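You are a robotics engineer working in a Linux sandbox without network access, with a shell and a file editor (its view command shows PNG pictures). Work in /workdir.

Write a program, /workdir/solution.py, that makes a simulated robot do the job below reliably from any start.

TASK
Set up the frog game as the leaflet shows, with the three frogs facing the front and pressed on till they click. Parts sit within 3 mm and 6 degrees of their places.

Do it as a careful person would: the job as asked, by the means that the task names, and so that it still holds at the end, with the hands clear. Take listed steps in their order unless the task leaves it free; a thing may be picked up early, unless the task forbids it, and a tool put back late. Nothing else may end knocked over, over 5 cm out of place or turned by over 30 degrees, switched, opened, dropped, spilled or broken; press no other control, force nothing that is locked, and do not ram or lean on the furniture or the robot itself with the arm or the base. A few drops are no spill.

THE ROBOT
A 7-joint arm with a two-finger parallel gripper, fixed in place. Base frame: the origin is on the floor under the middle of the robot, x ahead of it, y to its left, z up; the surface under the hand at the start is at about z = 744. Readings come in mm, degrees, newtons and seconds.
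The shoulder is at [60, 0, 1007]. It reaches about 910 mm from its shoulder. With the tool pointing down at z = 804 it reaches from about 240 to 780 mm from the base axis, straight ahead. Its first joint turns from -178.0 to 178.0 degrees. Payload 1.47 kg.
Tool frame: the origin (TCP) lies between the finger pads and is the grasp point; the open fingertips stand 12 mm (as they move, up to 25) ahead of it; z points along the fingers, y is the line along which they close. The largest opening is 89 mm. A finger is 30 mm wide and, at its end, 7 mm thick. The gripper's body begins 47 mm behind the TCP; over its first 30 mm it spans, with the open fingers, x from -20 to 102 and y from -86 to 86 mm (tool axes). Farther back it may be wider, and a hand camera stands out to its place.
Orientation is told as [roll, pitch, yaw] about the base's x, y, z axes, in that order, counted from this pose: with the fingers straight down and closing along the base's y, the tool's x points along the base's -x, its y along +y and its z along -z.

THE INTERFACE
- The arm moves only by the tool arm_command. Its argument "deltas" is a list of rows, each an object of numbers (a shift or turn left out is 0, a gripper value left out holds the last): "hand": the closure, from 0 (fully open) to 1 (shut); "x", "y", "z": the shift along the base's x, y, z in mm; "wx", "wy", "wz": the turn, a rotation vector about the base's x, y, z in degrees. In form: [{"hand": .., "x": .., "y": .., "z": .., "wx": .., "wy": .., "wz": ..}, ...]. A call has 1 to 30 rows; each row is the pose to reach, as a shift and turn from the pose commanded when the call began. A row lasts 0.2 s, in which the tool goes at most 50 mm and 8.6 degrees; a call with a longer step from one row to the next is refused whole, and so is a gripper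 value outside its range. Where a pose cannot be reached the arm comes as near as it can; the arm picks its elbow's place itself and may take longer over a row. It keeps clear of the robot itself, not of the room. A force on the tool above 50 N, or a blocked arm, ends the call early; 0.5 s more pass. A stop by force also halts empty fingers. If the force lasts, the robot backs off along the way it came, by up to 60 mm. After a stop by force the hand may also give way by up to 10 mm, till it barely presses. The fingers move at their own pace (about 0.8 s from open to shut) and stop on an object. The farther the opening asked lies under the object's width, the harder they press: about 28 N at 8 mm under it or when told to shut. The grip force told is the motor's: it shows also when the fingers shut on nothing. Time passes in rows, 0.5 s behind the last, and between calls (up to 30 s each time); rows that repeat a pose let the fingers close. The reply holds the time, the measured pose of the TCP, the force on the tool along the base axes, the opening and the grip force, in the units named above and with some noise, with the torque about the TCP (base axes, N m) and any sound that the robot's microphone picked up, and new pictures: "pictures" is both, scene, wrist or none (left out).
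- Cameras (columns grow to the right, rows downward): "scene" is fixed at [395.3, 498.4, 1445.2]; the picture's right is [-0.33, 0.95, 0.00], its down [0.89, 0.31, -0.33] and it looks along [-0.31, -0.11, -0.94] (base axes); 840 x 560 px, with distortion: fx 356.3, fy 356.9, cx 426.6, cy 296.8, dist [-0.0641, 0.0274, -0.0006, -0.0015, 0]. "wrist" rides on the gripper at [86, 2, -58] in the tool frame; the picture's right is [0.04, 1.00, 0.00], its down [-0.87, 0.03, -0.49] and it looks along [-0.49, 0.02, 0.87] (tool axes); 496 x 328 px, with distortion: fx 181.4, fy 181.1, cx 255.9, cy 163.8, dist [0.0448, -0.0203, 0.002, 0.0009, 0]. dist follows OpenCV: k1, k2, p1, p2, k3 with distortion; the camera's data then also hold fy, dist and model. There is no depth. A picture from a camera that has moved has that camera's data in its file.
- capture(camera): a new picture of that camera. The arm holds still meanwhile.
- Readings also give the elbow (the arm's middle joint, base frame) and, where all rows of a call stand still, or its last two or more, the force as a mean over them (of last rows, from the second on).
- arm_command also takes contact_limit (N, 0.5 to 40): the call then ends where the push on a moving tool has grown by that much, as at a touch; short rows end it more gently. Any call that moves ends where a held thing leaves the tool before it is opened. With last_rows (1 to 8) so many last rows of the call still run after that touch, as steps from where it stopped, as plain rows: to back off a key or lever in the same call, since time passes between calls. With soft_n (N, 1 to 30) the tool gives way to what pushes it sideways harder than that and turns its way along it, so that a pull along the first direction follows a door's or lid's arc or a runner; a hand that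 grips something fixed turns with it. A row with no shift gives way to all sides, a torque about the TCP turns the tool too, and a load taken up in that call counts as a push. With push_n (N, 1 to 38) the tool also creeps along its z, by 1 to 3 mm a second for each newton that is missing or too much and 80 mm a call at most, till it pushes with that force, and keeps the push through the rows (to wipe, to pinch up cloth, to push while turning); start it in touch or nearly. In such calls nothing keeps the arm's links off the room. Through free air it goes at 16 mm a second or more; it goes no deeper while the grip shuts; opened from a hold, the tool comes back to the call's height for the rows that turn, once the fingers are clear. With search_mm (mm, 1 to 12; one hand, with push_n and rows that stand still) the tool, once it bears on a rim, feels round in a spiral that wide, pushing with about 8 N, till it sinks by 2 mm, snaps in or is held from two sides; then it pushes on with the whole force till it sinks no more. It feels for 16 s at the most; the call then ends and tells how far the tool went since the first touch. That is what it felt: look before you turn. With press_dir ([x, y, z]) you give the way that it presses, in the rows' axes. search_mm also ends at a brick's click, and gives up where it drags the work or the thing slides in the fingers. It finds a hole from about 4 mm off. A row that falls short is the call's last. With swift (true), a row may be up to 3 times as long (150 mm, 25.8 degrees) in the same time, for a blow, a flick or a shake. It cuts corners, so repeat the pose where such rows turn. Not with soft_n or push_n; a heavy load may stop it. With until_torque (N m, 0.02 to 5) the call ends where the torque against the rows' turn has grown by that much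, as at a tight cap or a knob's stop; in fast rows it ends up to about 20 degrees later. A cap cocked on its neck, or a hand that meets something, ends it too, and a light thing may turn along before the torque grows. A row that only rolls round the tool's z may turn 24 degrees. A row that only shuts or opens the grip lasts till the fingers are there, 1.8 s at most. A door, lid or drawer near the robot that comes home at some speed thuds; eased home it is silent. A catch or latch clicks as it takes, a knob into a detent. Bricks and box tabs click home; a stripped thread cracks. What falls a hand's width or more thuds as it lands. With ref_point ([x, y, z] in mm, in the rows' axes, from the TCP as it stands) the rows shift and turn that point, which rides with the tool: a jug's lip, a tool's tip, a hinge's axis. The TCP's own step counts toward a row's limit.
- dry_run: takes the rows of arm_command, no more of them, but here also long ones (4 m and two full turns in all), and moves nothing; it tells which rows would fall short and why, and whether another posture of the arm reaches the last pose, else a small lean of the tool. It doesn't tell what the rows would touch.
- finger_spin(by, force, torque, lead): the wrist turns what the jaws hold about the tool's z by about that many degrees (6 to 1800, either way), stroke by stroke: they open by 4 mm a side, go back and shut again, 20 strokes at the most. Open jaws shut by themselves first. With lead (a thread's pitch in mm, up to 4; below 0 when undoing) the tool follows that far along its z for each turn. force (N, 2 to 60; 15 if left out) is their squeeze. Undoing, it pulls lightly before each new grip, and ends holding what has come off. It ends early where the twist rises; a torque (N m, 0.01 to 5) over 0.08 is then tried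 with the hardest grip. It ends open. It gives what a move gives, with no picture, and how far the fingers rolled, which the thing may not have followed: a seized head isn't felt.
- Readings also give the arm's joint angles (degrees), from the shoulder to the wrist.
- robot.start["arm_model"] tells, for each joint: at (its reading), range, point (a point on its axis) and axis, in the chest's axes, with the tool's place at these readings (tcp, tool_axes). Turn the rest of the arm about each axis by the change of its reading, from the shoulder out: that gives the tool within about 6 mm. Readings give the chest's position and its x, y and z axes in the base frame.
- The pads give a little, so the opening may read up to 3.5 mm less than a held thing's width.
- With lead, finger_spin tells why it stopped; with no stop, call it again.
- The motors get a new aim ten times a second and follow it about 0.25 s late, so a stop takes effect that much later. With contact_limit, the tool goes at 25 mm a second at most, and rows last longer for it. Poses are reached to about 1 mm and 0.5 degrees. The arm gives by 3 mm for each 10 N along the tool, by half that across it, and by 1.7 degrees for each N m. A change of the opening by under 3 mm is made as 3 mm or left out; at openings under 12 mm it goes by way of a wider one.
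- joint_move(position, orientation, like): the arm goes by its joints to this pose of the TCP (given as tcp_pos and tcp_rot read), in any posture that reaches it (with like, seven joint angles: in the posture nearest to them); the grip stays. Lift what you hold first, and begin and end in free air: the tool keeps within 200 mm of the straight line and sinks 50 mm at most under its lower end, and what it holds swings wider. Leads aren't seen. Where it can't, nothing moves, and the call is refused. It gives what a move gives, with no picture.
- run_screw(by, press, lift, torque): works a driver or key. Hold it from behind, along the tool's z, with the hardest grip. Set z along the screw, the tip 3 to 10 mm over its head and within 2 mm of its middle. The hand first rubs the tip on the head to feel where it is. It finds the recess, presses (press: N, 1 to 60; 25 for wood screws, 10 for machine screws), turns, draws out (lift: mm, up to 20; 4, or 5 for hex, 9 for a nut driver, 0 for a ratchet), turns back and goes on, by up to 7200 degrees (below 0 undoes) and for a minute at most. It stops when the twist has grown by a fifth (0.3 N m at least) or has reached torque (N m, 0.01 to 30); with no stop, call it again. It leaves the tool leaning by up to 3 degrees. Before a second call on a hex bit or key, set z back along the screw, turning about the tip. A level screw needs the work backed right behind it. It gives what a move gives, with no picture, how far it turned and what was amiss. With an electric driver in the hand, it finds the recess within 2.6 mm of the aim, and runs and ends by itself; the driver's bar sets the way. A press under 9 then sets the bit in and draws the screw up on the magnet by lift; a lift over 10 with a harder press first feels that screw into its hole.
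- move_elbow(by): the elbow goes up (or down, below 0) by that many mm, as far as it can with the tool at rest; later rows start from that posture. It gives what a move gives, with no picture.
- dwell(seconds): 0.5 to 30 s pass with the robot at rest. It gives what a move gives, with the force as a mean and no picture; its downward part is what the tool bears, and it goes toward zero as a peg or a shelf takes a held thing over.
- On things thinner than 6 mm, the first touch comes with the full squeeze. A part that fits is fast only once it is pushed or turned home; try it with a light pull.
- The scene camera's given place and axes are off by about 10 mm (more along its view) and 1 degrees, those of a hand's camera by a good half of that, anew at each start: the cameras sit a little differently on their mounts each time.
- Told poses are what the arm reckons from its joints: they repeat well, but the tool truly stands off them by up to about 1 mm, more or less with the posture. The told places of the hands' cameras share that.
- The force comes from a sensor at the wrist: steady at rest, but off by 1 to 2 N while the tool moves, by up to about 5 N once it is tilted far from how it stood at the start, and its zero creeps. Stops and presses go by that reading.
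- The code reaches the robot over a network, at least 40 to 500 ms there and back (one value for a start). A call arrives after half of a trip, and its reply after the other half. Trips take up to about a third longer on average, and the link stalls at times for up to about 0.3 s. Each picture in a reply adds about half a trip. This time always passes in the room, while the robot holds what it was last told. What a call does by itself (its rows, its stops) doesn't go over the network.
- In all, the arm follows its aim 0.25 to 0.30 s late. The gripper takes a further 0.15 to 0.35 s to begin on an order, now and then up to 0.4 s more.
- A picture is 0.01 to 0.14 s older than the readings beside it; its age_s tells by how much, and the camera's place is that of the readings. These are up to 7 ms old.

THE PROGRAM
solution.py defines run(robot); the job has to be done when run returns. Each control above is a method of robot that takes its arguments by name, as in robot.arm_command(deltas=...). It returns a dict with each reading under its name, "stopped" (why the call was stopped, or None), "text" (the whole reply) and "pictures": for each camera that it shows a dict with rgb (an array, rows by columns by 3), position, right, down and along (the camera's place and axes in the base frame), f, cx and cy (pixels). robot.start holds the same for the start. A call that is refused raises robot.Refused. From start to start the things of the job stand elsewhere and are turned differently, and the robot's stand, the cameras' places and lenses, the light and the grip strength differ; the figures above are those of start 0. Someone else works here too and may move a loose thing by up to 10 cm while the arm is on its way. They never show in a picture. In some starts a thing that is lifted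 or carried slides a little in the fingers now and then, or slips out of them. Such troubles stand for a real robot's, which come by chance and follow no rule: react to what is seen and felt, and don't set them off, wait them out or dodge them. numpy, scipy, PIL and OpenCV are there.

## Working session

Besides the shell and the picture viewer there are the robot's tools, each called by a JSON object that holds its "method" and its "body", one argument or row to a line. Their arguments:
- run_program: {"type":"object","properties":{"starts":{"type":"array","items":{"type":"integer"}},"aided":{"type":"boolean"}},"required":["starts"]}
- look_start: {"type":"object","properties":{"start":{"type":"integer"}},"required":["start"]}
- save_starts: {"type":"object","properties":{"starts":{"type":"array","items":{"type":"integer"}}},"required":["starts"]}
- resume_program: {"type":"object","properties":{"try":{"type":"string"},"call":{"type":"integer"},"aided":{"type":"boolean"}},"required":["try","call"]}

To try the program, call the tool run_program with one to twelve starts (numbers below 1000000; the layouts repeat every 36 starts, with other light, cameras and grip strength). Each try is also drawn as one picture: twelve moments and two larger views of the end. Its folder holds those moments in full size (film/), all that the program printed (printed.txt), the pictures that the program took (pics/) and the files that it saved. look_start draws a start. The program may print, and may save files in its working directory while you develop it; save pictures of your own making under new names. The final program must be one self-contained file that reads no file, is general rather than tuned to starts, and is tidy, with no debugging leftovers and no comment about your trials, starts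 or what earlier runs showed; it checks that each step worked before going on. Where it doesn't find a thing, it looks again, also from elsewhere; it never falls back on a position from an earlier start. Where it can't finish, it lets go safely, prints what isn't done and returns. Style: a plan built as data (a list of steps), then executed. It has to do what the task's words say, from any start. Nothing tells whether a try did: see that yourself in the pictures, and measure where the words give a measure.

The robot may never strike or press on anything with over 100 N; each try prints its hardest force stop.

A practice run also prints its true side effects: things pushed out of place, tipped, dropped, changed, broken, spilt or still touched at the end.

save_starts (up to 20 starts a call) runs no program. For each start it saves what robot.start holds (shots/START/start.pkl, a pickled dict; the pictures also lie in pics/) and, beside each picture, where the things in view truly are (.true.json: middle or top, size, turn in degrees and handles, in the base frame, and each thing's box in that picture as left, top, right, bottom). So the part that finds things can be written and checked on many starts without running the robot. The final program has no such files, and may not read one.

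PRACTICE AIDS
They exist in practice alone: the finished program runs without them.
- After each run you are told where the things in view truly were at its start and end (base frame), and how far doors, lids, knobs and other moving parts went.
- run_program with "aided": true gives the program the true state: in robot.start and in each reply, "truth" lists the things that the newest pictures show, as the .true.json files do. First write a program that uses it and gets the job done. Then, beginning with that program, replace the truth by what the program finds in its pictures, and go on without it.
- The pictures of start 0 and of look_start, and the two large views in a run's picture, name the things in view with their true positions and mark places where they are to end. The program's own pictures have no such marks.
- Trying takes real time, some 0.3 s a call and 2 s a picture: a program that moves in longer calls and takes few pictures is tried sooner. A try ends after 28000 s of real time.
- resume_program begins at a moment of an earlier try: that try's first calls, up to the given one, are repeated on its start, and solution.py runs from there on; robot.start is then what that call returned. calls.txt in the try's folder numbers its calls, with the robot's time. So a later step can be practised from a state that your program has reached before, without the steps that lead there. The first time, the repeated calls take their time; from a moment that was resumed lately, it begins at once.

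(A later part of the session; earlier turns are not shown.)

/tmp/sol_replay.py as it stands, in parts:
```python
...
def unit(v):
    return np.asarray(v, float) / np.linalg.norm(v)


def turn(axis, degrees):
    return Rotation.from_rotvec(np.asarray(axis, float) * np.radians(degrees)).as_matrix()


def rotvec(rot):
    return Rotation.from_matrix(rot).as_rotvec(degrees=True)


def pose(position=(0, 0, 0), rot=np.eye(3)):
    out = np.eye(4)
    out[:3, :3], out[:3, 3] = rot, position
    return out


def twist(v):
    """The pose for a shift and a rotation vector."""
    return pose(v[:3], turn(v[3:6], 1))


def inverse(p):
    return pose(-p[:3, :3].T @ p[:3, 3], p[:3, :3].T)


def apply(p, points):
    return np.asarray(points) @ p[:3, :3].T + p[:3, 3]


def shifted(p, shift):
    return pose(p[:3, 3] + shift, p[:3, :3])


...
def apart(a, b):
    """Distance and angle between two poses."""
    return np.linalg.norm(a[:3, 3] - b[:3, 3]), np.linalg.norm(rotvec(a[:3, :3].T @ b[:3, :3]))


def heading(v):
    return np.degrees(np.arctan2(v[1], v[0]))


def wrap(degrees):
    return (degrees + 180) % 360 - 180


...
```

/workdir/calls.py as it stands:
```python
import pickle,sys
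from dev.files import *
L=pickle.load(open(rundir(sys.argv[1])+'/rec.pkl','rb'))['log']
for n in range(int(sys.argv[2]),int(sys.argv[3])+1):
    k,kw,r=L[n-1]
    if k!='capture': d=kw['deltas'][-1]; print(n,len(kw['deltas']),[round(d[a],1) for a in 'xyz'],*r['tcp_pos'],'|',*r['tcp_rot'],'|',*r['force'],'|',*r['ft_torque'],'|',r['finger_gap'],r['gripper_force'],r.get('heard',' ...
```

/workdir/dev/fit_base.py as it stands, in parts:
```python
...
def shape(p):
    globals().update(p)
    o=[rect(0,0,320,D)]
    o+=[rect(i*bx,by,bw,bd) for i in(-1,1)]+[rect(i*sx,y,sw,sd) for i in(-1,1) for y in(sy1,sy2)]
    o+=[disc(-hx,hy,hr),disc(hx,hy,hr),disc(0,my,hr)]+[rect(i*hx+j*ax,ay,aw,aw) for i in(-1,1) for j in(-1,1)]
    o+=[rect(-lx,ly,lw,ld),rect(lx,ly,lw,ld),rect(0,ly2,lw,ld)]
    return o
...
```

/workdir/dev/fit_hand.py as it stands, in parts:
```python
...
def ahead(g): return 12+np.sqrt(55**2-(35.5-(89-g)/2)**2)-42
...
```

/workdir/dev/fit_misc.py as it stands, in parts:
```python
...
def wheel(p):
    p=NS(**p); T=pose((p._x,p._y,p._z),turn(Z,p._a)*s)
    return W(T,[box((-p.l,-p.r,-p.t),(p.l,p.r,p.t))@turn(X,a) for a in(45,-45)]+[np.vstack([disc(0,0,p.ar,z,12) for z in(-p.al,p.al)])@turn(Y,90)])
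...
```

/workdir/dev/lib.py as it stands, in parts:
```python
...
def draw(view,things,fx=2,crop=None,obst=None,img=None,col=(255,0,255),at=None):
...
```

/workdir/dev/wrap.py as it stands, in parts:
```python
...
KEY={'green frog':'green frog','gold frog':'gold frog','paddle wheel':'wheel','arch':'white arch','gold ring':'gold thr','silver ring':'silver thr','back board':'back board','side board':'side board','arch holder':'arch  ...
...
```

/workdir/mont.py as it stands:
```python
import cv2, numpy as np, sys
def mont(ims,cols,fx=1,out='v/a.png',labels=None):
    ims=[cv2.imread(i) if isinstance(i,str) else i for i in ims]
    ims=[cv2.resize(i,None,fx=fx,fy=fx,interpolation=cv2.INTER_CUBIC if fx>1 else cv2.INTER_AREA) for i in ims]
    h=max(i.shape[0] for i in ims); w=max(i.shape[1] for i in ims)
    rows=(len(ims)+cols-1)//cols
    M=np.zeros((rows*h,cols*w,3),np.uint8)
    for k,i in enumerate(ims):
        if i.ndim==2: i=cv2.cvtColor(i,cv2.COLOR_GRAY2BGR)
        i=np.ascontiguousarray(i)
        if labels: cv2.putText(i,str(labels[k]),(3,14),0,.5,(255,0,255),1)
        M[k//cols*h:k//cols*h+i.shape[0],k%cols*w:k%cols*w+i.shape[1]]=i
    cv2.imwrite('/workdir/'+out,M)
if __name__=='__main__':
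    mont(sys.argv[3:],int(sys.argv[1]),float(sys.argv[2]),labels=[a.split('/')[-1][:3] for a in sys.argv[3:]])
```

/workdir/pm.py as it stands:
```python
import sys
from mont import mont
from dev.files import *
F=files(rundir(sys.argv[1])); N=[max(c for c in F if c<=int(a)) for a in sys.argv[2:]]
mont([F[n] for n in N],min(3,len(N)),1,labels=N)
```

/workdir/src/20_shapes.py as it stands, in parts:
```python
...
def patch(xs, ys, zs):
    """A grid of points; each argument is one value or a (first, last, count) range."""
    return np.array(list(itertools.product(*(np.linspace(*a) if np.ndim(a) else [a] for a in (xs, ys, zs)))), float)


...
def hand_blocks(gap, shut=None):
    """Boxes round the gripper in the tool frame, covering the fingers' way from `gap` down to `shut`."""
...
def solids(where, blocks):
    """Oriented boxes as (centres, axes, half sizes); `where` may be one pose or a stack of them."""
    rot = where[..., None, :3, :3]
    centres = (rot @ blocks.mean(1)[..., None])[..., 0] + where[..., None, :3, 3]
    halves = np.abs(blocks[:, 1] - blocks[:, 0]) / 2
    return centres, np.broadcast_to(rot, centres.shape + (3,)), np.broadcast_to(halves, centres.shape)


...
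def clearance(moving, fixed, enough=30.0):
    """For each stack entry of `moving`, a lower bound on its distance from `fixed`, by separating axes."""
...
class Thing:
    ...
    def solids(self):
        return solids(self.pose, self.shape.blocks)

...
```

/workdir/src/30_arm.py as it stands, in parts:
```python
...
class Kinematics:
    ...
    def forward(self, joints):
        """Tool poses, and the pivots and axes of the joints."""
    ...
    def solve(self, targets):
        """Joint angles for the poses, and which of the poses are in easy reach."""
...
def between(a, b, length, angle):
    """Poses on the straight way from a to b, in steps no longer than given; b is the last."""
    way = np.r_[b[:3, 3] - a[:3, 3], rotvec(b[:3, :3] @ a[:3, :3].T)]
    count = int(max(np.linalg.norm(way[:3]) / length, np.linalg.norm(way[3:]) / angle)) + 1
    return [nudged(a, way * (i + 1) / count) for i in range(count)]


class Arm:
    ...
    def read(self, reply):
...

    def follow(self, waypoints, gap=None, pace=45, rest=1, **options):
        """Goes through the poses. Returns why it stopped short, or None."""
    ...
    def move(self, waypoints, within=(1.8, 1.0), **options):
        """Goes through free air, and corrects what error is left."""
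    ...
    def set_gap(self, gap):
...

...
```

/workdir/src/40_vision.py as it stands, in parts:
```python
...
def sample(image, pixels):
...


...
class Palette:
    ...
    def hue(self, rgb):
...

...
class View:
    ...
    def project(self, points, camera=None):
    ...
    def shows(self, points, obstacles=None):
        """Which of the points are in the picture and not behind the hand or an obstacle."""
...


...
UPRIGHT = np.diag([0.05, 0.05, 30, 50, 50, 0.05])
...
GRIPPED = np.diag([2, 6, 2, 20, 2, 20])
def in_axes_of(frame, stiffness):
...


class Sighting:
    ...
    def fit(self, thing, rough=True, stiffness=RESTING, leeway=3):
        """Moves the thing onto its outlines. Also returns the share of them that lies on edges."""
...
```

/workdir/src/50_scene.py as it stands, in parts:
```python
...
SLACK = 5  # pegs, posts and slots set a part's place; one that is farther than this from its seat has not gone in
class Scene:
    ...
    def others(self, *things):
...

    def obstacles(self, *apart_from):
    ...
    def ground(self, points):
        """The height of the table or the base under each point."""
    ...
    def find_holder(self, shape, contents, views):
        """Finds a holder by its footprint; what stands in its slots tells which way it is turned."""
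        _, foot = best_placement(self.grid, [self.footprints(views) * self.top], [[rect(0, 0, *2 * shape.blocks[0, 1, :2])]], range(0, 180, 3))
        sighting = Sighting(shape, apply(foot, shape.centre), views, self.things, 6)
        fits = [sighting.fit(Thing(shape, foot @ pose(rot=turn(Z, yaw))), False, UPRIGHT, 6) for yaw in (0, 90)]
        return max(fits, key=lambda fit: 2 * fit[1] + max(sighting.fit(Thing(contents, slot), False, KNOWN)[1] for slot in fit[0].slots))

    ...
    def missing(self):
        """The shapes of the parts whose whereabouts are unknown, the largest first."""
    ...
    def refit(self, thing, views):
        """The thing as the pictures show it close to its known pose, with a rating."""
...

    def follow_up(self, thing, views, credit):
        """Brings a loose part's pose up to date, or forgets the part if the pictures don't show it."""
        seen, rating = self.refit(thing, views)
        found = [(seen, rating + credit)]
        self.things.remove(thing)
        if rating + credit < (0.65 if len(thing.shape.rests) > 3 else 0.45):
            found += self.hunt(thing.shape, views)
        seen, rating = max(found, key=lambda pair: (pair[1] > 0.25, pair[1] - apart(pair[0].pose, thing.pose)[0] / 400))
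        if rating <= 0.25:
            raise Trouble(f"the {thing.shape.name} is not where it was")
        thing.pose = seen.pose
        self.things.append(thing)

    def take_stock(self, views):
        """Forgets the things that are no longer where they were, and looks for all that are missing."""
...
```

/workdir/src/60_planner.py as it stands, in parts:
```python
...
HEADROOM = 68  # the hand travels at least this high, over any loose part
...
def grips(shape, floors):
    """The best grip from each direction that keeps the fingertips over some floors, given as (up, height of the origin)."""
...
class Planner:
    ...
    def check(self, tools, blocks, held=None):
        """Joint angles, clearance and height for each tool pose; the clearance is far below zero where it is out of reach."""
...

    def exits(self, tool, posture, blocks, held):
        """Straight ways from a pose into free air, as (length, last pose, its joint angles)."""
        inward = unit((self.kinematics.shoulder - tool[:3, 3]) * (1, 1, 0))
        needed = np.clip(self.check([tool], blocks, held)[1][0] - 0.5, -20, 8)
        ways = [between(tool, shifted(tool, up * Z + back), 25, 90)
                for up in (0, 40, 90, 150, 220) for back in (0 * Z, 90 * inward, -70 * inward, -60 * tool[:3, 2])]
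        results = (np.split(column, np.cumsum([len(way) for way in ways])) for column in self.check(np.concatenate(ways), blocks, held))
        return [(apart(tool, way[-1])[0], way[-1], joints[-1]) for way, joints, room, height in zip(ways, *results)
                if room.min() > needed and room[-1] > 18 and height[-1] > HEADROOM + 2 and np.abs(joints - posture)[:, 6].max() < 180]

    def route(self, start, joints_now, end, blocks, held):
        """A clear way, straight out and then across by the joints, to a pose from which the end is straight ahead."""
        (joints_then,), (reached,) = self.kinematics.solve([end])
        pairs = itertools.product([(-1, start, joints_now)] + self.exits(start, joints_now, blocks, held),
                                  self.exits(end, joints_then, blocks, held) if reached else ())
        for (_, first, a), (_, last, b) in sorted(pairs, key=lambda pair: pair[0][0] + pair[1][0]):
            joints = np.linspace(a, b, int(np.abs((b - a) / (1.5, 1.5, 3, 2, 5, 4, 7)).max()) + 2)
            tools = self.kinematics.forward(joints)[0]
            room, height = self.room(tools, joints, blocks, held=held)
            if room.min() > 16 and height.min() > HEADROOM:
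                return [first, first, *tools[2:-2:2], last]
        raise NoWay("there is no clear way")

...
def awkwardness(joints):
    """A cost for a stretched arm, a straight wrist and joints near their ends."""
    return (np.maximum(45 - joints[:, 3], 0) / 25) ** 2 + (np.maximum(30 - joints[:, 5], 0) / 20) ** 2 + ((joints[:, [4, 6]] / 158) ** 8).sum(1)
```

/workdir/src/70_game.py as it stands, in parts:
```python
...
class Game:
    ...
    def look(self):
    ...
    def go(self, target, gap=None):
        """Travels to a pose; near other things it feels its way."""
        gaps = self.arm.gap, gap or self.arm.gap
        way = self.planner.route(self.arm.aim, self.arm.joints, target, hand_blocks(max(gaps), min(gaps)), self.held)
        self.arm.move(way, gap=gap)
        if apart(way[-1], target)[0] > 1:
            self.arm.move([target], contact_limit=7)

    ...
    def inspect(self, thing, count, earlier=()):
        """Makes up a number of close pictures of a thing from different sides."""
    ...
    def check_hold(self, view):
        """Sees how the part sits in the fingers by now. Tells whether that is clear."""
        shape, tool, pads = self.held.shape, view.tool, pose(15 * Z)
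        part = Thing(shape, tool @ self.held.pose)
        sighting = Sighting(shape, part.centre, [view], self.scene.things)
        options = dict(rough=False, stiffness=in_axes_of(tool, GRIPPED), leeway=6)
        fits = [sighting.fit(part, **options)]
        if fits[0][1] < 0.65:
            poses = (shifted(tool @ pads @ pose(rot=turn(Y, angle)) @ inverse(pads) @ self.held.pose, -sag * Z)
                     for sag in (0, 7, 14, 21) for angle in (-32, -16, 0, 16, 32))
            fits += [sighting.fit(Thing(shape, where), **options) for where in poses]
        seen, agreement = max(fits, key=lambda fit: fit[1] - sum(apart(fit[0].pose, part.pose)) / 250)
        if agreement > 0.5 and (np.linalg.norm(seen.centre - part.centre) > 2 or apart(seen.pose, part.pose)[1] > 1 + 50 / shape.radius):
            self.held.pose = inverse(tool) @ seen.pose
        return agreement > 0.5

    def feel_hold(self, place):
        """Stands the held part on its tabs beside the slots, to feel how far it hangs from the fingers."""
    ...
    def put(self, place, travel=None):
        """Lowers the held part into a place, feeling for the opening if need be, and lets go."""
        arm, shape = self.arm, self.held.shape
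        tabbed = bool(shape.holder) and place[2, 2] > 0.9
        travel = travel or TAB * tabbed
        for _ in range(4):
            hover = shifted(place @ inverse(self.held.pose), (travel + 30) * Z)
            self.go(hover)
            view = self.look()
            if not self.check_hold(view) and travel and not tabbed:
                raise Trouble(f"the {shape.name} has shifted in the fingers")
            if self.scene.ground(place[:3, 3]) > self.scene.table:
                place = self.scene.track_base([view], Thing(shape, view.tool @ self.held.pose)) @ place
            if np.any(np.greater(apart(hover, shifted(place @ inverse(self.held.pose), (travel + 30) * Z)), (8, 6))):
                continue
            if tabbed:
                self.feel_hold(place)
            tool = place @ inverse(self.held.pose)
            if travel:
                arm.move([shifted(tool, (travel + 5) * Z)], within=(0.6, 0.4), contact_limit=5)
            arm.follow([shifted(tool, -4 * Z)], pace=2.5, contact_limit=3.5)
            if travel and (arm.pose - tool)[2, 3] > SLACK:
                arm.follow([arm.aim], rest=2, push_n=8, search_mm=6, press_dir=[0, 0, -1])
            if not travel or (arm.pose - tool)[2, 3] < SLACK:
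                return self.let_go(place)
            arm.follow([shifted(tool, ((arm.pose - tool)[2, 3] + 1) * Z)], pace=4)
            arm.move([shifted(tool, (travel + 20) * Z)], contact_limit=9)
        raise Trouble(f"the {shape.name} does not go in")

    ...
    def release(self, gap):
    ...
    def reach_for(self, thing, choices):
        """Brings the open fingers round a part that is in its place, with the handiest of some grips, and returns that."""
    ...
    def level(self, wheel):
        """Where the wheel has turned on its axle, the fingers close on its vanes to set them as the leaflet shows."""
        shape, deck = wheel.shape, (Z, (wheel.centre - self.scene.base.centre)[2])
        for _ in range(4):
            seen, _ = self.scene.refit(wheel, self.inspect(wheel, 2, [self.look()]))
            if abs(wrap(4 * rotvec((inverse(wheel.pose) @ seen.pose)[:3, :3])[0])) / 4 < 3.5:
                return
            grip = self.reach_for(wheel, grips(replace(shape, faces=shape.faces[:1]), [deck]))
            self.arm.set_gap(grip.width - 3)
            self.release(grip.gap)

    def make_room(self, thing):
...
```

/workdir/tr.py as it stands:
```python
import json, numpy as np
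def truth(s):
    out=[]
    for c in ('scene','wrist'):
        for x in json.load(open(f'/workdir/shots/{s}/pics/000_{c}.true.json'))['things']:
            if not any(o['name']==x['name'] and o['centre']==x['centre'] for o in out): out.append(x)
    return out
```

```bash
cd /workdir && grep -H -E "slipped out|has slid|has shifted|has moved|not where" runs/01[4-8]*/printed.txt | cut -c6-150 | uniq -c | head -40; grep -H FEEL runs/01[78]*/dev.txt | cut -c6-80; python3 calls.py 018/142 462 475 | cut -c1-220
```

```text
      1 015_start138/printed.txt:green frog on the left: it slipped out of the fingers
      1 015_start138/printed.txt:green frog on the right: it slipped out of the fingers
      1 015_start138/printed.txt:green frog on the left: the green frog is not where it was
      1 015_start138/printed.txt:green frog on the right: it slipped out of the fingers
      1 015_start138/printed.txt:gold frog in the middle: the gold frog is not where it was
      1 015_start138/printed.txt:green frog on the left: it slipped out of the fingers
      1 015_start138/printed.txt:green frog on the right: it slipped out of the fingers
      1 015_start138/printed.txt:gold frog in the middle: the gold frog is not where it was
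      1 015_start138/printed.txt:arch on the left: the arch is not where it was
      1 015_start138/printed.txt:arch on the right: the arch is not where it was
      1 015_start138/printed.txt:arch on the left: the arch is not where it was
      1 015_start138/printed.txt:arch on the right: the arch is not where it was
      3 015_start138/printed.txt:upper gold ring on the left post: the gold ring is not where it was
      2 015_start138/printed.txt:back board: the back board is not where it was
      1 015_start138/printed.txt:side board on the left: the side board is not where it was
      1 015_start138/printed.txt:side board on the right: the side board is not where it was
      2 015_start138/printed.txt:side board on the left: the side board is not where it was
      1 016_start109/printed.txt:green frog on the right: it slipped out of the fingers
      2 017_start138/printed.txt:upper silver ring on the right post: it slipped out of the fingers
      1 018_start108/printed.txt:green frog on the right: it slipped out of the fingers
      1 018_start108/printed.txt:gold frog in the middle: it slipped out of the fingers
      1 018_start109/printed.txt:lower gold ring on the left post: it slipped out of the fingers
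      1 018_start142/printed.txt:green frog on the left: the green frog has moved
      1 018_start142/printed.txt:side board on the right: it slipped out of the fingers
      4 018_start142/printed.txt:side board on the right: the side board is not where it was
018_start116/dev.txt:[276]   FEEL -1.5
018_start119/dev.txt:[371]   FEEL -6.4
018_start142/dev.txt:[295]   FEEL -11.6
463 15 [-21.0, 141.9, -46.1] 165.9 633.1 922.3 | -0.1 5.0 -69.1 | -0.4 0.2 -0.7 | 0.0 -0.05 -0.02 | 22.1 0.0 
465 23 [-35.8, -1.3, -3.9] 130.2 630.9 918.4 | 0.0 -15.4 20.8 | -0.3 0.1 -0.8 | -0.01 -0.07 -0.01 | 22.1 0.2 
467 11 [27.9, 10.1, -21.5] 158.1 641.2 896.3 | -0.2 -0.3 27.4 | -0.3 0.0 -0.7 | 0.01 -0.03 -0.01 | 22.1 0.1 
468 2 [0.0, 0.0, -40.0] 158.0 641.1 856.4 | -0.2 -0.3 27.4 | -0.3 0.3 -0.8 | -0.03 -0.04 -0.01 | 22.1 0.1 
470 3 [0.1, -0.1, -45.0] 158.0 641.1 812.0 | -0.2 -0.3 27.4 | -0.3 0.2 -0.8 | -0.02 -0.04 -0.01 | 22.1 0.0 
471 1 [0.0, 0.0, 0.0] 157.7 641.2 811.9 | -0.1 -0.3 27.4 | -0.9 0.7 -0.9 | 0.03 0.0 0.03 | 8.1 27.9 
472 2 [0.0, 0.0, 40.0] 158.5 641.1 852.0 | -0.2 -0.3 27.4 | -0.4 0.2 -1.2 | -0.02 -0.05 -0.02 | 8.1 28.3 
473 30 [224.9, -167.1, 192.2] 157.7 641.1 1001.4 | -0.2 -0.3 27.3 | -0.3 0.3 -0.9 | -0.04 -0.04 -0.01 | 0.0 22.6 thud
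474 1 [0.0, 0.0, 0.0] 157.5 641.1 1001.3 | -0.2 -0.3 27.4 | -0.3 0.3 -0.9 | -0.04 -0.04 -0.01 | 22.1 0.0 
475 5 [-0.3, 0.0, 45.0] 157.1 641.2 1046.5 | -0.2 -0.3 27.4 | -0.3 0.0 -0.5 | 0.01 -0.04 -0.02 | 22.1 0.0 
```

```bash
cd /workdir && cat dev/t_boards.py dev/ed.py; cat > /tmp/e.py <<'E'
import pickle,glob,numpy as np
np.set_printoptions(precision=0,suppress=True,linewidth=190)
for f in sorted(glob.glob('/workdir/runs/018_*/rec.pkl')):
    L=pickle.load(open(f,'rb'))['log']; J=np.array([r['joint angles'] for k,_,r in L if k=='arm_command' and isinstance(r,dict)]); E=np.array([r['elbow'] for k,_,r in L if k=='arm_command' and isinstance(r,dict)])
    print(f[-11:-8],J.min(0),J.max(0),'elbow min x,z',E[:,0].min(),E[:,2].min())
    if '129' in f:
        for i in range(86,98):
            r=L[i][2]
            if 'joint angles' in r: print('  ',i+1,np.array(r['joint angles']),np.array(r['elbow']),np.array(r['tcp_pos']),np.array(r['tcp_rot']),r['force'],r['stopped'])
E
python3 /tmp/e.py; python3 -m dev.t_why 018/113 178 | grep -v "room-[0-9][0-9]" | head -20
```

```text
from dev.lib import *
from tr import truth
for n in range(36):
    T=truth(n); g=lambda k:[t for t in T if k in t['name']]
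    if not g('game base') or len(g('side board'))<2: print(n,'?',[round(np.hypot(t['centre'][0]-60,t['centre'][1])) for t in g('side board')]); continue
    b=g('game base')[0]; s=b['size'][0]/320; sc=Scene.__new__(Scene); sc.scale=s; sc.table=b['foot_top_z'][0]
    sc.base=Thing(BASE.scaled(s),pose((*b['centre'][:2],sc.table+70*s),turn(Z,b['yaw']))); sc.things=[sc.base]; sc.placed={}
    sc.things+=[Thing(st.shape.scaled(s),sc.goal(st)) for st in PLAN[:11]]
    for l in g('leaflet'):
        L=LEAFLET.scaled(l['size'][0]/400); p=pose((0,0,sc.table),turn(Z,l['yaw']))@next(L.resting()); c=apply(p,L.points).mean(0); sc.things.append(Thing(L,shifted(p,np.r_[l['centre'][:2]-c[:2],0])))
    SB=[Thing(SIDE_BOARD.scaled(s),pose((*t['centre'][:2],sc.table+20*s),turn(Z,t['yaw']))) for t in g('side board')]; sc.things+=SB
    P=Planner(pickle.load(open(f'shots/{n}/start.pkl','rb'))); P.scene=sc; P.floor=sc.table
    print(n,[round(np.hypot(t.centre[0]-60,t.centre[1])) for t in SB],np.array([[P.transfer(t,sc.goal(st),False).cost for st in PLAN[11:]] for t in SB]).round().ravel(),end=' | ',flush=True)
def sub(p,*pairs):
    p='/workdir/'+p; s=open(p).read()
    for a,b in pairs:
        assert s.count(a)==1,(p,a,s.count(a)); s=s.replace(a,b)
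    open(p,'w').write(s)
108 [ -48.  -36.  -60.   34.  -71.   23. -166.] [100.  88. 106. 170. 141. 106. 146.] elbow min x,z -58.1 996.9
109 [ -24.  -48.  -80.   27.  -45.   22. -164.] [124.  70.  35. 176.  57. 110. 140.] elbow min x,z -65.0 1061.1
111 [ -17.  -28.  -71.   41.  -37.   21. -175.] [122.  69.  38. 151.  72.  94. 174.] elbow min x,z -7.9 1072.2
113 [ -34.  -24.  -34.   19.  -47.   17. -136.] [ 72.  88.  17. 147.  70. 104. 143.] elbow min x,z -11.0 965.0
114 [  -8.  -30.  -48.   25. -121.   20. -141.] [110.  80.  57. 144.  24.  98. 164.] elbow min x,z -45.0 1009.9
115 [ -19.  -24.  -45.   30. -104.   21. -148.] [109.  77.  31. 160.  72. 108. 140.] elbow min x,z -15.9 1021.0
116 [ -61.  -25.  -50.   25.  -68.   22. -162.] [100.  79.  90. 149.  57. 109. 139.] elbow min x,z -1.0 1025.1
119 [ -10.  -30.  -66.   37.  -46.   20. -148.] [126.  74.  28. 159.  89. 100. 143.] elbow min x,z -7.1 1051.2
120 [-169.  -46. -107.   48.  -58.   -1. -161.] [116.  78. 130. 176.  70.  99. 148.] elbow min x,z -104.9 1040.0
129 [-100.  -33. -115.   34.  -80.   -1. -149.] [127.  79. 124. 157.  73. 107. 163.] elbow min x,z -57.1 1029.9
   88 [  95.   22.    2.  117.  -51.   21. -104.] [  44.  160. 1258.] [  1. 600. 847.] [ -0. -31.  66.] [-0.7, -0.4, -2.0] None
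   89 [ 97.  28.  -2. 116. -58.  17. -97.] [  39.  181. 1242.] [  1. 601. 806.] [ -0. -31.  66.] [-0.5, -0.4, -1.8] None
   91 [ 97.  36.  -3. 110. -60.  15. -94.] [  37.  212. 1214.] [ 11. 622. 768.] [ -0. -31.  66.] [-0.3, -0.7, -1.9] None
   92 [ 97.  36.  -3. 110. -60.  14. -94.] [  37.  212. 1214.] [ 11. 622. 768.] [ -0. -31.  66.] [-0.6, -0.7, -1.9] None
   93 [ 95.  33.  -1. 111. -58.  16. -98.] [  42.  202. 1225.] [ 12. 621. 788.] [ -0. -31.  66.] [-0.4, -0.8, -2.7] None
   94 [108.  32.   1.  99. -64.  59.  70.] [  -4.  191. 1226.] [  6. 621. 872.] [ 44.  30. -88.] [-1.0, -1.1, -3.3] None
   95 [108.  34.   4.  97. -67.  63.  87.] [  -6.  197. 1220.] [  5. 624. 877.] [  39.   41. -101.] [-0.9, -1.5, -3.2] stopped in row 4: the arm was blocked (arm near the robot's body); the commanded pose is now the measured one
   96 [ 71.  24.  30. 110. -58.  33. -98.] [  89.  161. 1256.] [ 10. 620. 886.] [  2. -31.  59.] [-0.3, -0.5, -2.7] None
   97 [  69.   24.   31.  111.  -57.   32. -105.] [  93.  160. 1256.] [ 11. 622. 888.] [  0. -31.  65.] [-0.3, -0.2, -2.8] None
   98 [ 76.  34.  21. 110. -71.  26. -92.] [  91.  202. 1224.] [ 11. 621. 798.] [ -0. -31.  66.] [-0.4, -0.3, -3.1] None
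135 [ -56.  -25.  -44.   27.  -63.   23. -148.] [ 94.  67. 108. 142.  52. 105. 139.] elbow min x,z -23.0 1078.9
142 [ -22.  -40.  -61.   24.  -77.   20. -175.] [113.  67.  47. 172.  82. 103. 144.] elbow min x,z -47.9 1080.9
[ 0. -0. -1.] | -0.0 | 11111 q[58.  0. 61. 11.] room-0 h3 | 11111 q[ 116.    0.   45. -172.] room3 h83
[ 0.   0.5 -0.9] | 0.0 | 00000 q[  40.    4.   98. -171.] room-2 h3 | 00000 q[139. -54.   5.  56.] room3 h82
```

```bash
cd /workdir && ls runs/018_start129/ runs/018_start129/film | head -30; python3 -c "
import cv2,glob
f=sorted(glob.glob('runs/018_start129/film/*'))
im=cv2.imread(f[2]); print(im.shape); cv2.imwrite('v/a.png',im)"
```

```text
runs/018_start129/:
calls.txt
dev.txt
film
film.png
pics
printed.txt
rec.pkl
solution.py

runs/018_start129/film:
00_0s.png
01_45s.png
02_83s.png
03_133s.png
04_191s.png
05_278s.png
06_387s.png
07_547s.png
08_753s.png
09_888s.png
10_1044s.png
11_1198s.png
(400, 640, 3)
```

View /workdir/v/a.png

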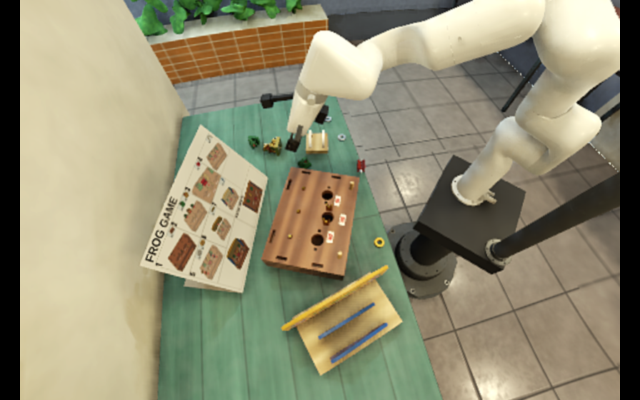

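```bash
cd /workdir && cat > /tmp/w.py <<'E'
from dev.lib import *
R=Rec('018/113'); e=R.of('transfer',178)[0]; sc,_=R.at(e); P=R.P; t=sc.things[e['i']]; goal=e['goal']
print('wheel in base',apply(inverse(sc.base.pose),t.centre),heading((inverse(sc.base.pose)@t.pose)[:,0]),sc.scale)
lying=(t.pose[2,:3],t.pose[2,3]-sc.ground(t.centre))
G=[g for g in grips(t.shape,[lying,(Z,t.shape.raised)]) if g.gap<g.width+8 and g.pose[2,2]<-.9]
for g in G:
  for dx in (0,-8,8):
    tool=t.pose@g.pose@pose(dx*X); B=hand_blocks(g.gap,g.width-2); q,ok=P.kinematics.solve([tool])
    if not ok[0]: continue
    out=[]
    for o in sc.others(t):
        c=np.array([clearance(solids(tool[None],B[i:i+1]),o.solids)[0] for i in range(len(B))])
        if c.min()<6: out.append('%s b%d %.1f'%(o.shape.name,c.argmin(),c.min()))
    print(g.pose[:3,1].round(1),g.pose[:3,2].round(1),dx,q[0,6].round(),out)
E
python3 -c "exec(open('/tmp/w.py').read())"
cat > dev/t_holder.py <<'E'
from dev.lib import *
def herr(t,truth):
    c=[x for x in truth if KEY[t.shape.name] in x['name']][0]
    return np.r_[((t.centre-c['centre'])@t.pose[:3,:3])[:2],(heading(t.pose[:,0])-c['yaw']+45)%90-45]
for d in sorted(glob.glob('runs/%s_*'%sys.argv[1])):
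    R=Rec(sys.argv[1]+'/'+d.split('start')[1]); e=R.of('stock')[0]; sc,V=R.at(e); T=[t for v in V for t in v.truth if 'centre' in t]
    t0=time.time(); sc.take_stock(V)
    print(d[-3:],*[herr(t,T).round(1) for t in sc.things if 'holder' in t.shape.name],[s.name for s in sc.missing()],[err(t,T) for t in sc.things if t.shape.holder],round(time.time()-t0))
E
python3 -m dev.t_holder 018
```

```text
wheel in base [ 21.85 143.56 -53.78] 173.6285957795134 0.9595082198551119
[0. 1. 0.] [ 0.3  0.  -1. ] 0 87.0 ['base b3 -20.6']
[0. 1. 0.] [ 0.3  0.  -1. ] -8 88.0 ['base b3 -19.5']
[0. 1. 0.] [ 0.3  0.  -1. ] 8 86.0 ['base b3 -21.5']
[-0. -1. -0.] [ 0.3  0.  -1. ] 0 -93.0 ['base b8 -20.6']
[-0. -1. -0.] [ 0.3  0.  -1. ] -8 -94.0 ['base b8 -21.5']
[-0. -1. -0.] [ 0.3  0.  -1. ] 8 -92.0 ['base b8 -19.5']
[0. 1. 0.] [-0.  0. -1.] 0 101.0 ['base b3 -18.9']
[0. 1. 0.] [-0.  0. -1.] -8 101.0 ['base b3 -18.1']
[0. 1. 0.] [-0.  0. -1.] 8 100.0 ['base b3 -19.6']
[-0. -1. -0.] [-0.  0. -1.] 0 -79.0 ['base b8 -18.9']
[-0. -1. -0.] [-0.  0. -1.] -8 -80.0 ['base b8 -19.6']
[-0. -1. -0.] [-0.  0. -1.] 8 -79.0 ['base b8 -18.1']
[0. 1. 0.] [-0.3  0.  -1. ] 0 111.0 ['base b3 -17.8']
[0. 1. 0.] [-0.3  0.  -1. ] -8 112.0 ['base b3 -16.9']
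[0. 1. 0.] [-0.3  0.  -1. ] 8 111.0 ['base b3 -18.6']
[-0. -1. -0.] [-0.3  0.  -1. ] 0 -69.0 ['base b8 -17.8']
[-0. -1. -0.] [-0.3  0.  -1. ] -8 -69.0 ['base b8 -18.6']
[-0. -1. -0.] [-0.3  0.  -1. ] 8 -68.0 ['base b8 -16.9']
[1. 0. 0.] [ 0.  -0.3 -1. ] 0 -164.0 ['base b15 -33.8', 'gold frog b15 -31.4']
[1. 0. 0.] [ 0.  -0.3 -1. ] -8 -165.0 ['base b15 -31.7', 'gold frog b15 -32.7']
[1. 0. 0.] [ 0.  -0.3 -1. ] 8 -164.0 ['base b15 -35.9', 'green frog b11 -0.9', 'gold frog b15 -29.3']
[-1. -0. -0.] [ 0.  -0.3 -1. ] 0 16.0 ['base b4 -1.9', 'gold frog b12 -10.1']
[-1. -0. -0.] [ 0.  -0.3 -1. ] -8 16.0 ['base b4 -9.8', 'green frog b11 -0.9', 'gold frog b12 -18.1']
[-1. -0. -0.] [ 0.  -0.3 -1. ] 8 15.0 ['base b10 0.5', 'gold frog b12 -2.1']
[1. 0. 0.] [ 0. -0. -1.] 0 -169.0 ['base b15 -13.3', 'gold frog b15 -35.5']
[1. 0. 0.] [ 0. -0. -1.] -8 -169.0 ['base b15 -13.3', 'gold frog b15 -33.5']
[1. 0. 0.] [ 0. -0. -1.] 8 -169.0 ['base b15 -13.3', 'gold frog b15 -35.9']
[-1. -0. -0.] [ 0. -0. -1.] 0 11.0 ['base b10 5.3', 'leaflet b15 -0.1']
[-1. -0. -0.] [ 0. -0. -1.] -8 11.0 ['base b4 2.9', 'gold frog b12 5.6']
[-1. -0. -0.] [ 0. -0. -1.] 8 11.0 ['leaflet b15 -6.5']
108 [-0.5  0.8  0.3] [ 1.1  0.5 -0.3] [] ['d1.6 y0 t0/0', 'd1.6 y0 t0/0', 'd2.0 y0 t0/0', 'd1.3 y-0 t0/0', 'd0.9 y-0 t0/0'] 13
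109 [-0.1 -0.3 -0.3] [-0.4  0.1 -0.3] [] ['d0.8 y-0 t0/0', 'd1.5 y-0 t0/0', 'd0.6 y-0 t0/0', 'd1.0 y-0 t0/0', 'd0.6 y-0 t0/0'] 11
111 [ 0.4 -0.   0. ] [-0.2 -0.4 -0.3] [] ['d0.2 y0 t0/0', 'd0.6 y-0 t0/0', 'd0.5 y0 t0/0', 'd0.8 y-0 t0/0', 'd0.3 y-0 t0/0'] 11
113 [ 0.1  1.5 -0.4] [ 0.2 -0.9  0. ] [] ['d0.4 y-0 t0/0', 'd1.1 y-0 t0/0', 'd1.0 y1 t0/0', 'd0.9 y0 t0/0', 'd0.6 y-0 t0/0'] 10
114 [ 1.  -0.5  0. ] [-0.8 -0.1  0.5] [] ['d0.4 y0 t0/0', 'd0.8 y0 t0/0', 'd0.5 y-0 t0/0', 'd1.2 y-0 t0/0', 'd1.2 y0 t0/0'] 12
115 [ 0.2 10.4  0.7] [-0.2 -0.9  0.1] [] ['d8.0 y-0 t0/0', 'd9.7 y1 t0/0', 'd9.3 y1 t0/0', 'd1.0 y0 t0/0', 'd0.7 y0 t0/0'] 14
116 [ 1.1  0.4 -0.5] [-2.3 -1.2  0. ] [] ['d0.7 y-1 t0/0', 'd1.1 y-1 t0/0', 'd0.7 y-0 t0/0', 'd2.0 y-0 t0/0', 'd2.0 y0 t0/0'] 10
119 [1.5 0.6 0.4] [-0.4 -1.7  0.4] [] ['d1.2 y0 t0/0', 'd0.7 y1 t0/0', 'd0.7 y0 t0/0', 'd1.1 y0 t0/0', 'd1.3 y-0 t0/0'] 11
120 [0.7 1.2 0.1] [0.5 0.8 0.3] [] ['d0.9 y0 t0/0', 'd1.7 y0 t0/0', 'd1.3 y-0 t0/0', 'd0.8 y0 t0/0', 'd1.2 y0 t0/0'] 11
129 [ 1.7 -1.   0.1] [-1.9 -1.   0.2] [] ['d2.1 y0 t0/0', 'd1.9 y0 t0/0', 'd1.6 y-0 t0/0', 'd2.7 y-0 t0/0', 'd2.4 y0 t0/0'] 12
135 [-0.3  0.7 -0.2] [-0.4 -0.5 -0.1] [] ['d0.4 y-0 t0/0', 'd0.8 y-0 t0/0', 'd0.6 y-0 t0/0', 'd0.2 y-0 t0/0', 'd0.5 y-0 t0/0'] 9
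142 [-0.2  0.7 -0.4] [-0.6 -0.1 -0.5] [] ['d0.2 y-0 t0/0', 'd0.7 y-0 t0/0', 'd1.1 y-0 t0/0', 'd0.8 y-0 t0/0', 'd0.5 y-1 t0/0'] 11
```

```bash
cd /workdir
cat > /tmp/e.py <<'E'
import pickle,glob,numpy as np
np.set_printoptions(precision=0,suppress=True,linewidth=190)
for f in sorted(glob.glob('/workdir/runs/01[678]_*/rec.pkl')):
    R=pickle.load(open(f,'rb')); L=R['log']; last=None
    for i,(k,kw,r) in enumerate(L):
        if k!='arm_command' or not isinstance(r,dict): continue
        if 'left the tool' in str(r['stopped']): print(f[14:26],i+1,'calls since grip',i-last[0],'dt %.1f'%(r['t']-last[1]['t']),np.array(r['tcp_pos'])-last[1]['tcp_pos'],'gap',last[1]['finger_gap'],r.get('heard'))
        if len(kw['deltas'])==1 and 'hand' in kw['deltas'][0] and r['gripper_force']>10: last=(i,r)
E
python3 /tmp/e.py; grep -A12 "== back board" runs/018_start108/dev.txt | grep -E "held gap" | head -2; python3 pm.py 018/142 477 479 481 483 | tail -1
```

```text
016_start109 160 calls since grip 2 dt 3.5 [ 11. -20. 106.] gap 36.3 thud
017_start138 287 calls since grip 2 dt 3.3 [ -0.  -0. 110.] gap 28.8 None
017_start138 303 calls since grip 1 dt 2.0 [-0.  0. 20.] gap 29.3 None
018_start108 95 calls since grip 2 dt 7.5 [-208.  456.  108.] gap 34.0 None
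018_start108 220 calls since grip 3 dt 5.5 [-5.  4. 74.] gap 61.6 None
018_start109 259 calls since grip 1 dt 1.7 [ 0.  0. 20.] gap 29.2 None
018_start142 473 calls since grip 2 dt 4.5 [  0.  -0. 190.] gap 8.1 thud
[496]   held gap 8.1
```

```bash
cd /workdir && cp -r src src_ctx4 && cat > /tmp/p.py <<'E'
from dev.ed import sub
sub('src/60_planner.py',
('''    def exits(self, tool, posture, blocks, held):
        """Straight ways from a pose into free air, as (length, last pose, its joint angles)."""
        inward = unit((self.kinematics.shoulder - tool[:3, 3]) * (1, 1, 0))
        needed = np.clip(self.check([tool], blocks, held)[1][0] - 0.5, -20, 8)
        ways = [between(tool, shifted(tool, up * Z + back), 25, 90)
''','''    def exits(self, tool, posture, rise, blocks, held):
        """Ways from a pose, up to a corner and straight on into free air, as (length, corner, last pose, its joint angles)."""
        inward, corner = unit((self.kinematics.shoulder - tool[:3, 3]) * (1, 1, 0)), shifted(tool, rise * Z)
        needed = np.clip(self.check([tool], blocks, held)[1][0] - 0.5, -20, 8) - rise / 20
        ways = [between(tool, corner, 25, 90) + between(corner, shifted(corner, up * Z + back), 25, 90)
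'''),
('''        return [(apart(tool, way[-1])[0], way[-1], joints[-1]) for''','''        return [(apart(tool, way[-1])[0], corner, way[-1], joints[-1]) for'''),
('''        """A clear way, straight out and then across by the joints, to a pose from which the end is straight ahead."""
        (joints_then,), (reached,) = self.kinematics.solve([end])
        pairs = itertools.product([(-1, start, joints_now)] + self.exits(start, joints_now, blocks, held),
                                  self.exits(end, joints_then, blocks, held) if reached else ())
        for (_, first, a), (_, last, b) in sorted(pairs, key=lambda pair: pair[0][0] + pair[1][0]):
            joints = np.linspace(a, b, int(np.abs((b - a) / (1.5, 1.5, 3, 2, 5, 4, 7)).max()) + 2)
            tools = self.kinematics.forward(joints)[0]
            room, height = self.room(tools, joints, blocks, held=held)
            if room.min() > 16 and height.min() > HEADROOM:
                return [first, first, *tools[2:-2:2], last]
''','''        """The waypoints of a clear way out into free air and across by the joints, and those of the approach to the end."""
        (joints_then,), (reached,) = self.kinematics.solve([end])
        outs, ins = [(-1, start, start, joints_now)], []
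        for rise in (0, 30, 60) * int(reached):
            outs += self.exits(start, joints_now, rise, blocks, held)
            ins += self.exits(end, joints_then, rise, blocks, held)
            for (_, *out, a), (_, corner, last, b) in sorted(itertools.product(outs, ins), key=lambda pair: pair[0][0] + pair[1][0]):
                joints = np.linspace(a, b, int(np.abs((b - a) / (1.5, 1.5, 3, 2, 5, 4, 7)).max()) + 2)
                tools = self.kinematics.forward(joints)[0]
                room, height = self.room(tools, joints, blocks, held=held)
                if room.min() > 16 and height.min() > HEADROOM:
                    return [*out, out[-1], *tools[2:-2:2], last], [corner, end]
'''),
('''    """A cost for a stretched arm, a straight wrist and joints near their ends."""
    return (np.maximum(45 - joints[:, 3], 0) / 25) ** 2 + (np.maximum(30 - joints[:, 5], 0) / 20) ** 2 + ((joints[:, [4, 6]] / 158) ** 8).sum(1)
''','''    """A cost for an elbow near the camera mast, a stretched arm, a straight wrist and joints near their ends."""
    return (np.maximum((joints[:, [0, 3, 5]] - (88, 45, 30)) / (12, -25, -20), 0) ** 2).sum(1) + ((joints[:, [4, 6]] / 158) ** 8).sum(1)
'''))
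sub('src/70_game.py',
('''        way = self.planner.route(self.arm.aim, self.arm.joints, target, hand_blocks(max(gaps), min(gaps)), self.held)''',
'''        way, approach = self.planner.route(self.arm.aim, self.arm.joints, target, hand_blocks(max(gaps), min(gaps)), self.held)'''),
('''self.arm.move([target], contact_limit=7)''','''self.arm.move(approach, contact_limit=7)'''),
('''        options = dict(rough=False, stiffness=in_axes_of(tool, GRIPPED), leeway=6)
        fits = [sighting.fit(part, **options)]
        if fits[0][1] < 0.65:
            poses = (shifted(tool @ pads @ pose(rot=turn(Y, angle)) @ inverse(pads) @ self.held.pose, -sag * Z)
                     for sag in (0, 7, 14, 21) for angle in (-32, -16, 0, 16, 32))
            fits += [sighting.fit(Thing(shape, where), **options) for where in poses]
        seen, agreement = max(fits, key=lambda fit: fit[1] - sum(apart(fit[0].pose, part.pose)) / 250)
''','''        stiffness = in_axes_of(tool, GRIPPED)
        seen, agreement = sighting.fit(part, False, stiffness, 2)
        if agreement < 0.5:
            poses = (shifted(tool @ pads @ pose(rot=turn(Y, angle)) @ inverse(pads) @ self.held.pose, -sag * Z)
                     for sag in (0, 7, 14, 21) for angle in (-32, -16, 0, 16, 32))
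            fits = [sighting.fit(Thing(shape, where), False, stiffness, 6) for where in poses]
            seen, agreement = max((fit for fit in fits if fit[1] > agreement + 0.17), default=(seen, agreement),
                                  key=lambda fit: fit[1] - sum(apart(fit[0].pose, part.pose)) / 150)
'''),
('''        return agreement > 0.5

''','''        return agreement > 0.4

'''),
('''            if travel and (arm.pose - tool)[2, 3] > SLACK:
                arm.follow([arm.aim], rest=2''','''            if SLACK < (arm.pose - tool)[2, 3] < travel - 4:
                arm.follow([shifted(tool, -4 * Z)], pace=2.5, contact_limit=5)
            if travel and (arm.pose - tool)[2, 3] > SLACK:
                arm.follow([arm.aim], rest=2'''),
('''        """Where the wheel has turned on its axle, the fingers close on its vanes to set them as the leaflet shows."""
        shape, deck = wheel.shape, (Z, (wheel.centre - self.scene.base.centre)[2])
        for _ in range(4):
            seen, _ = self.scene.refit(wheel, self.inspect(wheel, 2, [self.look()]))
            if abs(wrap(4 * rotvec((inverse(wheel.pose) @ seen.pose)[:3, :3])[0])) / 4 < 3.5:
                return
            grip = self.reach_for(wheel, grips(replace(shape, faces=shape.faces[:1]), [deck]))
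            self.arm.set_gap(grip.width - 3)
            self.release(grip.gap)
''','''        """Closes the fingers on the wheel's vanes to set them as the leaflet shows.

        The axle can roll by some degrees in its notches, so it is set against one wall, turned by half of that play.
        """
        choices = grips(replace(wheel.shape, faces=wheel.shape.faces[:1]), [(Z, (wheel.centre - self.scene.base.centre)[2])])
        for side in (1, -1, 1, -1):
            grip = self.reach_for(wheel, [replace(grip, pose=twist(side * np.array([0, 1.3, 0, -4.3, 0, 0])) @ grip.pose) for grip in choices])
            self.arm.set_gap(grip.width - 3)
            self.release(grip.gap)
            seen, _ = self.scene.refit(wheel, self.inspect(wheel, 2, [self.look()]))
            if abs(wrap(4 * rotvec((inverse(wheel.pose) @ seen.pose)[:3, :3])[0])) / 4 < 5.5:
                return
'''))
sub('src/50_scene.py',
('''        fits = [sighting.fit(Thing(shape, foot @ pose(rot=turn(Z, yaw))), False, UPRIGHT, 6) for yaw in (0, 90)]
''','''        fits = [max((sighting.fit(Thing(shape, foot @ pose(shift, turn(Z, yaw))), False, UPRIGHT, 6) for shift in patch((-8, 8, 3), (-8, 8, 3), 0)),
                    key=lambda fit: fit[1]) for yaw in (0, 90)]
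'''))
E
python3 -c "exec(open('/tmp/p.py').read())" && python3 -m dev.t_holder 018 | cut -c1-60,120-; cat > /tmp/c.py <<'E'
from dev.lib import *
ims=[]
for d in sorted(glob.glob('runs/018_*')):
    R=Rec('018/'+d.split('start')[1])
    es=[e for e in R.of('follow_up') if e['things'][e['i']][0]=='arch']
    if not es: continue
    e=es[0]; sc,V=R.at(e); t=sc.things[e['i']]; h=[x for x in sc.things if x.shape.name=='arch holder'][0]
    def px(P,obst): return np.vstack([sample(v.rgb,v.project(P)[None])[0,v.shows(P,obst)] for v in V])
    H=px(apply(h.pose,patch((-38,38,12),(-36,36,12),20)*sc.scale),sc.obstacles(h))
    a=np.radians(np.arange(0,181,6)); A=px(apply(t.pose,np.c_[28*np.cos(a),0*a,14.4+28*np.sin(a)]*sc.scale),sc.obstacles(t))
    e=[e for e in R.of('follow_up') if e['things'][e['i']][0]=='back board'][0]; V0=V; sc,V=R.at(e); b=sc.things[e['i']]
    B=px(apply(b.pose,patch((-140,140,30),0,(25,85,8))*sc.scale),sc.obstacles(b))
    q=lambda p:np.percentile(sc.palette.hue(p),(10,50,90),axis=0).T.round(2).ravel()
    print(d[-3:],'H',np.median(H,0).round(),q(H),'A',q(A),'B',q(B)[3:])
    if len(ims)<8: ims+=[draw(V0[0],[],2,60,at=h.centre),draw(V[1],[],1,120,at=b.centre)]
cv2.imwrite('v/a.png',np.vstack([np.hstack(ims[::2]),np.hstack(ims[1::2])]))
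E
python3 -c "exec(open('/tmp/c.py').read())"
```

```text
108 [-0.5  0.8  0.3] [ 1.1  0.5 -0.3] [] ['d1.6 y0 t0/0', 'd/0'] 14
109 [-0.1 -0.3 -0.3] [-0.4  0.1 -0.3] [] ['d0.8 y-0 t0/0', ' t0/0'] 12
111 [ 0.4 -0.   0. ] [-0.2 -0.4 -0.3] [] ['d0.2 y0 t0/0', 'd0/0'] 12
113 [ 0.1  1.5 -0.4] [ 0.2 -0.9  0. ] [] ['d0.4 y-0 t0/0', '0/0'] 12
114 [ 1.  -0.5  0. ] [-0.8 -0.1  0.5] [] ['d0.4 y0 t0/0', 'd/0'] 13
115 [0.2 1.6 0.5] [-0.2 -0.9  0.1] [] ['d1.5 y0 t0/0', 'd1.515
116 [ 1.1  0.4 -0.5] [-2.3 -1.2  0. ] [] ['d0.7 y-1 t0/0', '0/0'] 12
119 [1.5 0.6 0.4] [-0.4 -1.7  0.4] [] ['d1.2 y0 t0/0', 'd0.7 14
120 [0.7 1.2 0.1] [0.5 0.8 0.3] [] ['d0.9 y0 t0/0', 'd1.7 y0
129 [ 1.7 -1.   0.1] [-1.8 -1.   0.2] [] ['d2.1 y0 t0/0', 'd/0'] 14
135 [-0.3  0.7 -0.2] [-0.4 -0.5 -0.1] [] ['d0.4 y-0 t0/0', ' t0/0'] 12
142 [-0.2  0.7 -0.4] [-0.6 -0.1 -0.5] [] ['d0.2 y-0 t0/0', ' t0/0'] 13
108 H [161. 134.  95.] [ 0.07  0.12  0.18 -0.22 -0.18 -0.13] A [-0.02 -0.    0.03 -0.13 -0.02  0.02] B [-1.57 -1.09 -0.12]
109 H [177. 154. 107.] [ 0.11  0.14  0.19 -0.29 -0.22 -0.18] A [-0.01  0.    0.02 -0.11 -0.05 -0.01] B [-1.12 -0.77 -0.44]
111 H [194. 136.  88.] [ 0.1   0.21  0.28 -0.31 -0.25 -0.14] A [-0.11  0.    0.08 -0.08  0.03  0.07] B [-1.02 -0.78 -0.12]
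114 H [161. 133. 111.] [ 0.07  0.12  0.19 -0.33 -0.23 -0.17] A [-0.03 -0.    0.05 -0.12  0.01  0.06] B [-1.49 -0.91 -0.65]
115 H [161. 129.  93.] [ 0.04  0.09  0.15 -0.36 -0.28 -0.18] A [-0.02 -0.01  0.01 -0.05  0.    0.03] B [-1.13 -0.77 -0.18]
116 H [198. 176. 126.] [ 0.06  0.09  0.12 -0.21 -0.16 -0.12] A [-0.03 -0.02 -0.   -0.04 -0.01  0.03] B [-1.27 -0.99 -0.17]
119 H [214. 176. 149.] [ 0.16  0.24  0.29 -0.21 -0.16 -0.12] A [ 0.05  0.11  0.15 -0.07 -0.01  0.01] B [-1.47 -1.   -0.15]
120 H [186. 160. 132.] [ 0.06  0.1   0.14 -0.17 -0.12 -0.07] A [-0.05 -0.03 -0.01  0.01  0.04  0.06] B [-1.16 -0.83 -0.52]
129 H [190. 173. 122.] [ 0.03  0.06  0.1  -0.23 -0.17 -0.13] A [-0.07 -0.05  0.02 -0.04  0.06  0.09] B [-1.81 -1.09 -0.16]
135 H [170. 162. 124.] [ 0.03  0.05  0.09 -0.28 -0.21 -0.15] A [-0.02 -0.    0.04 -0.08  0.01  0.04] B [-1.33 -0.96 -0.31]
142 H [154. 125.  85.] [ 0.05  0.09  0.12 -0.33 -0.28 -0.23] A [-0.03 -0.02 -0.01 -0.03 -0.    0.02] B [-1.01 -0.68 -0.5 ]
```

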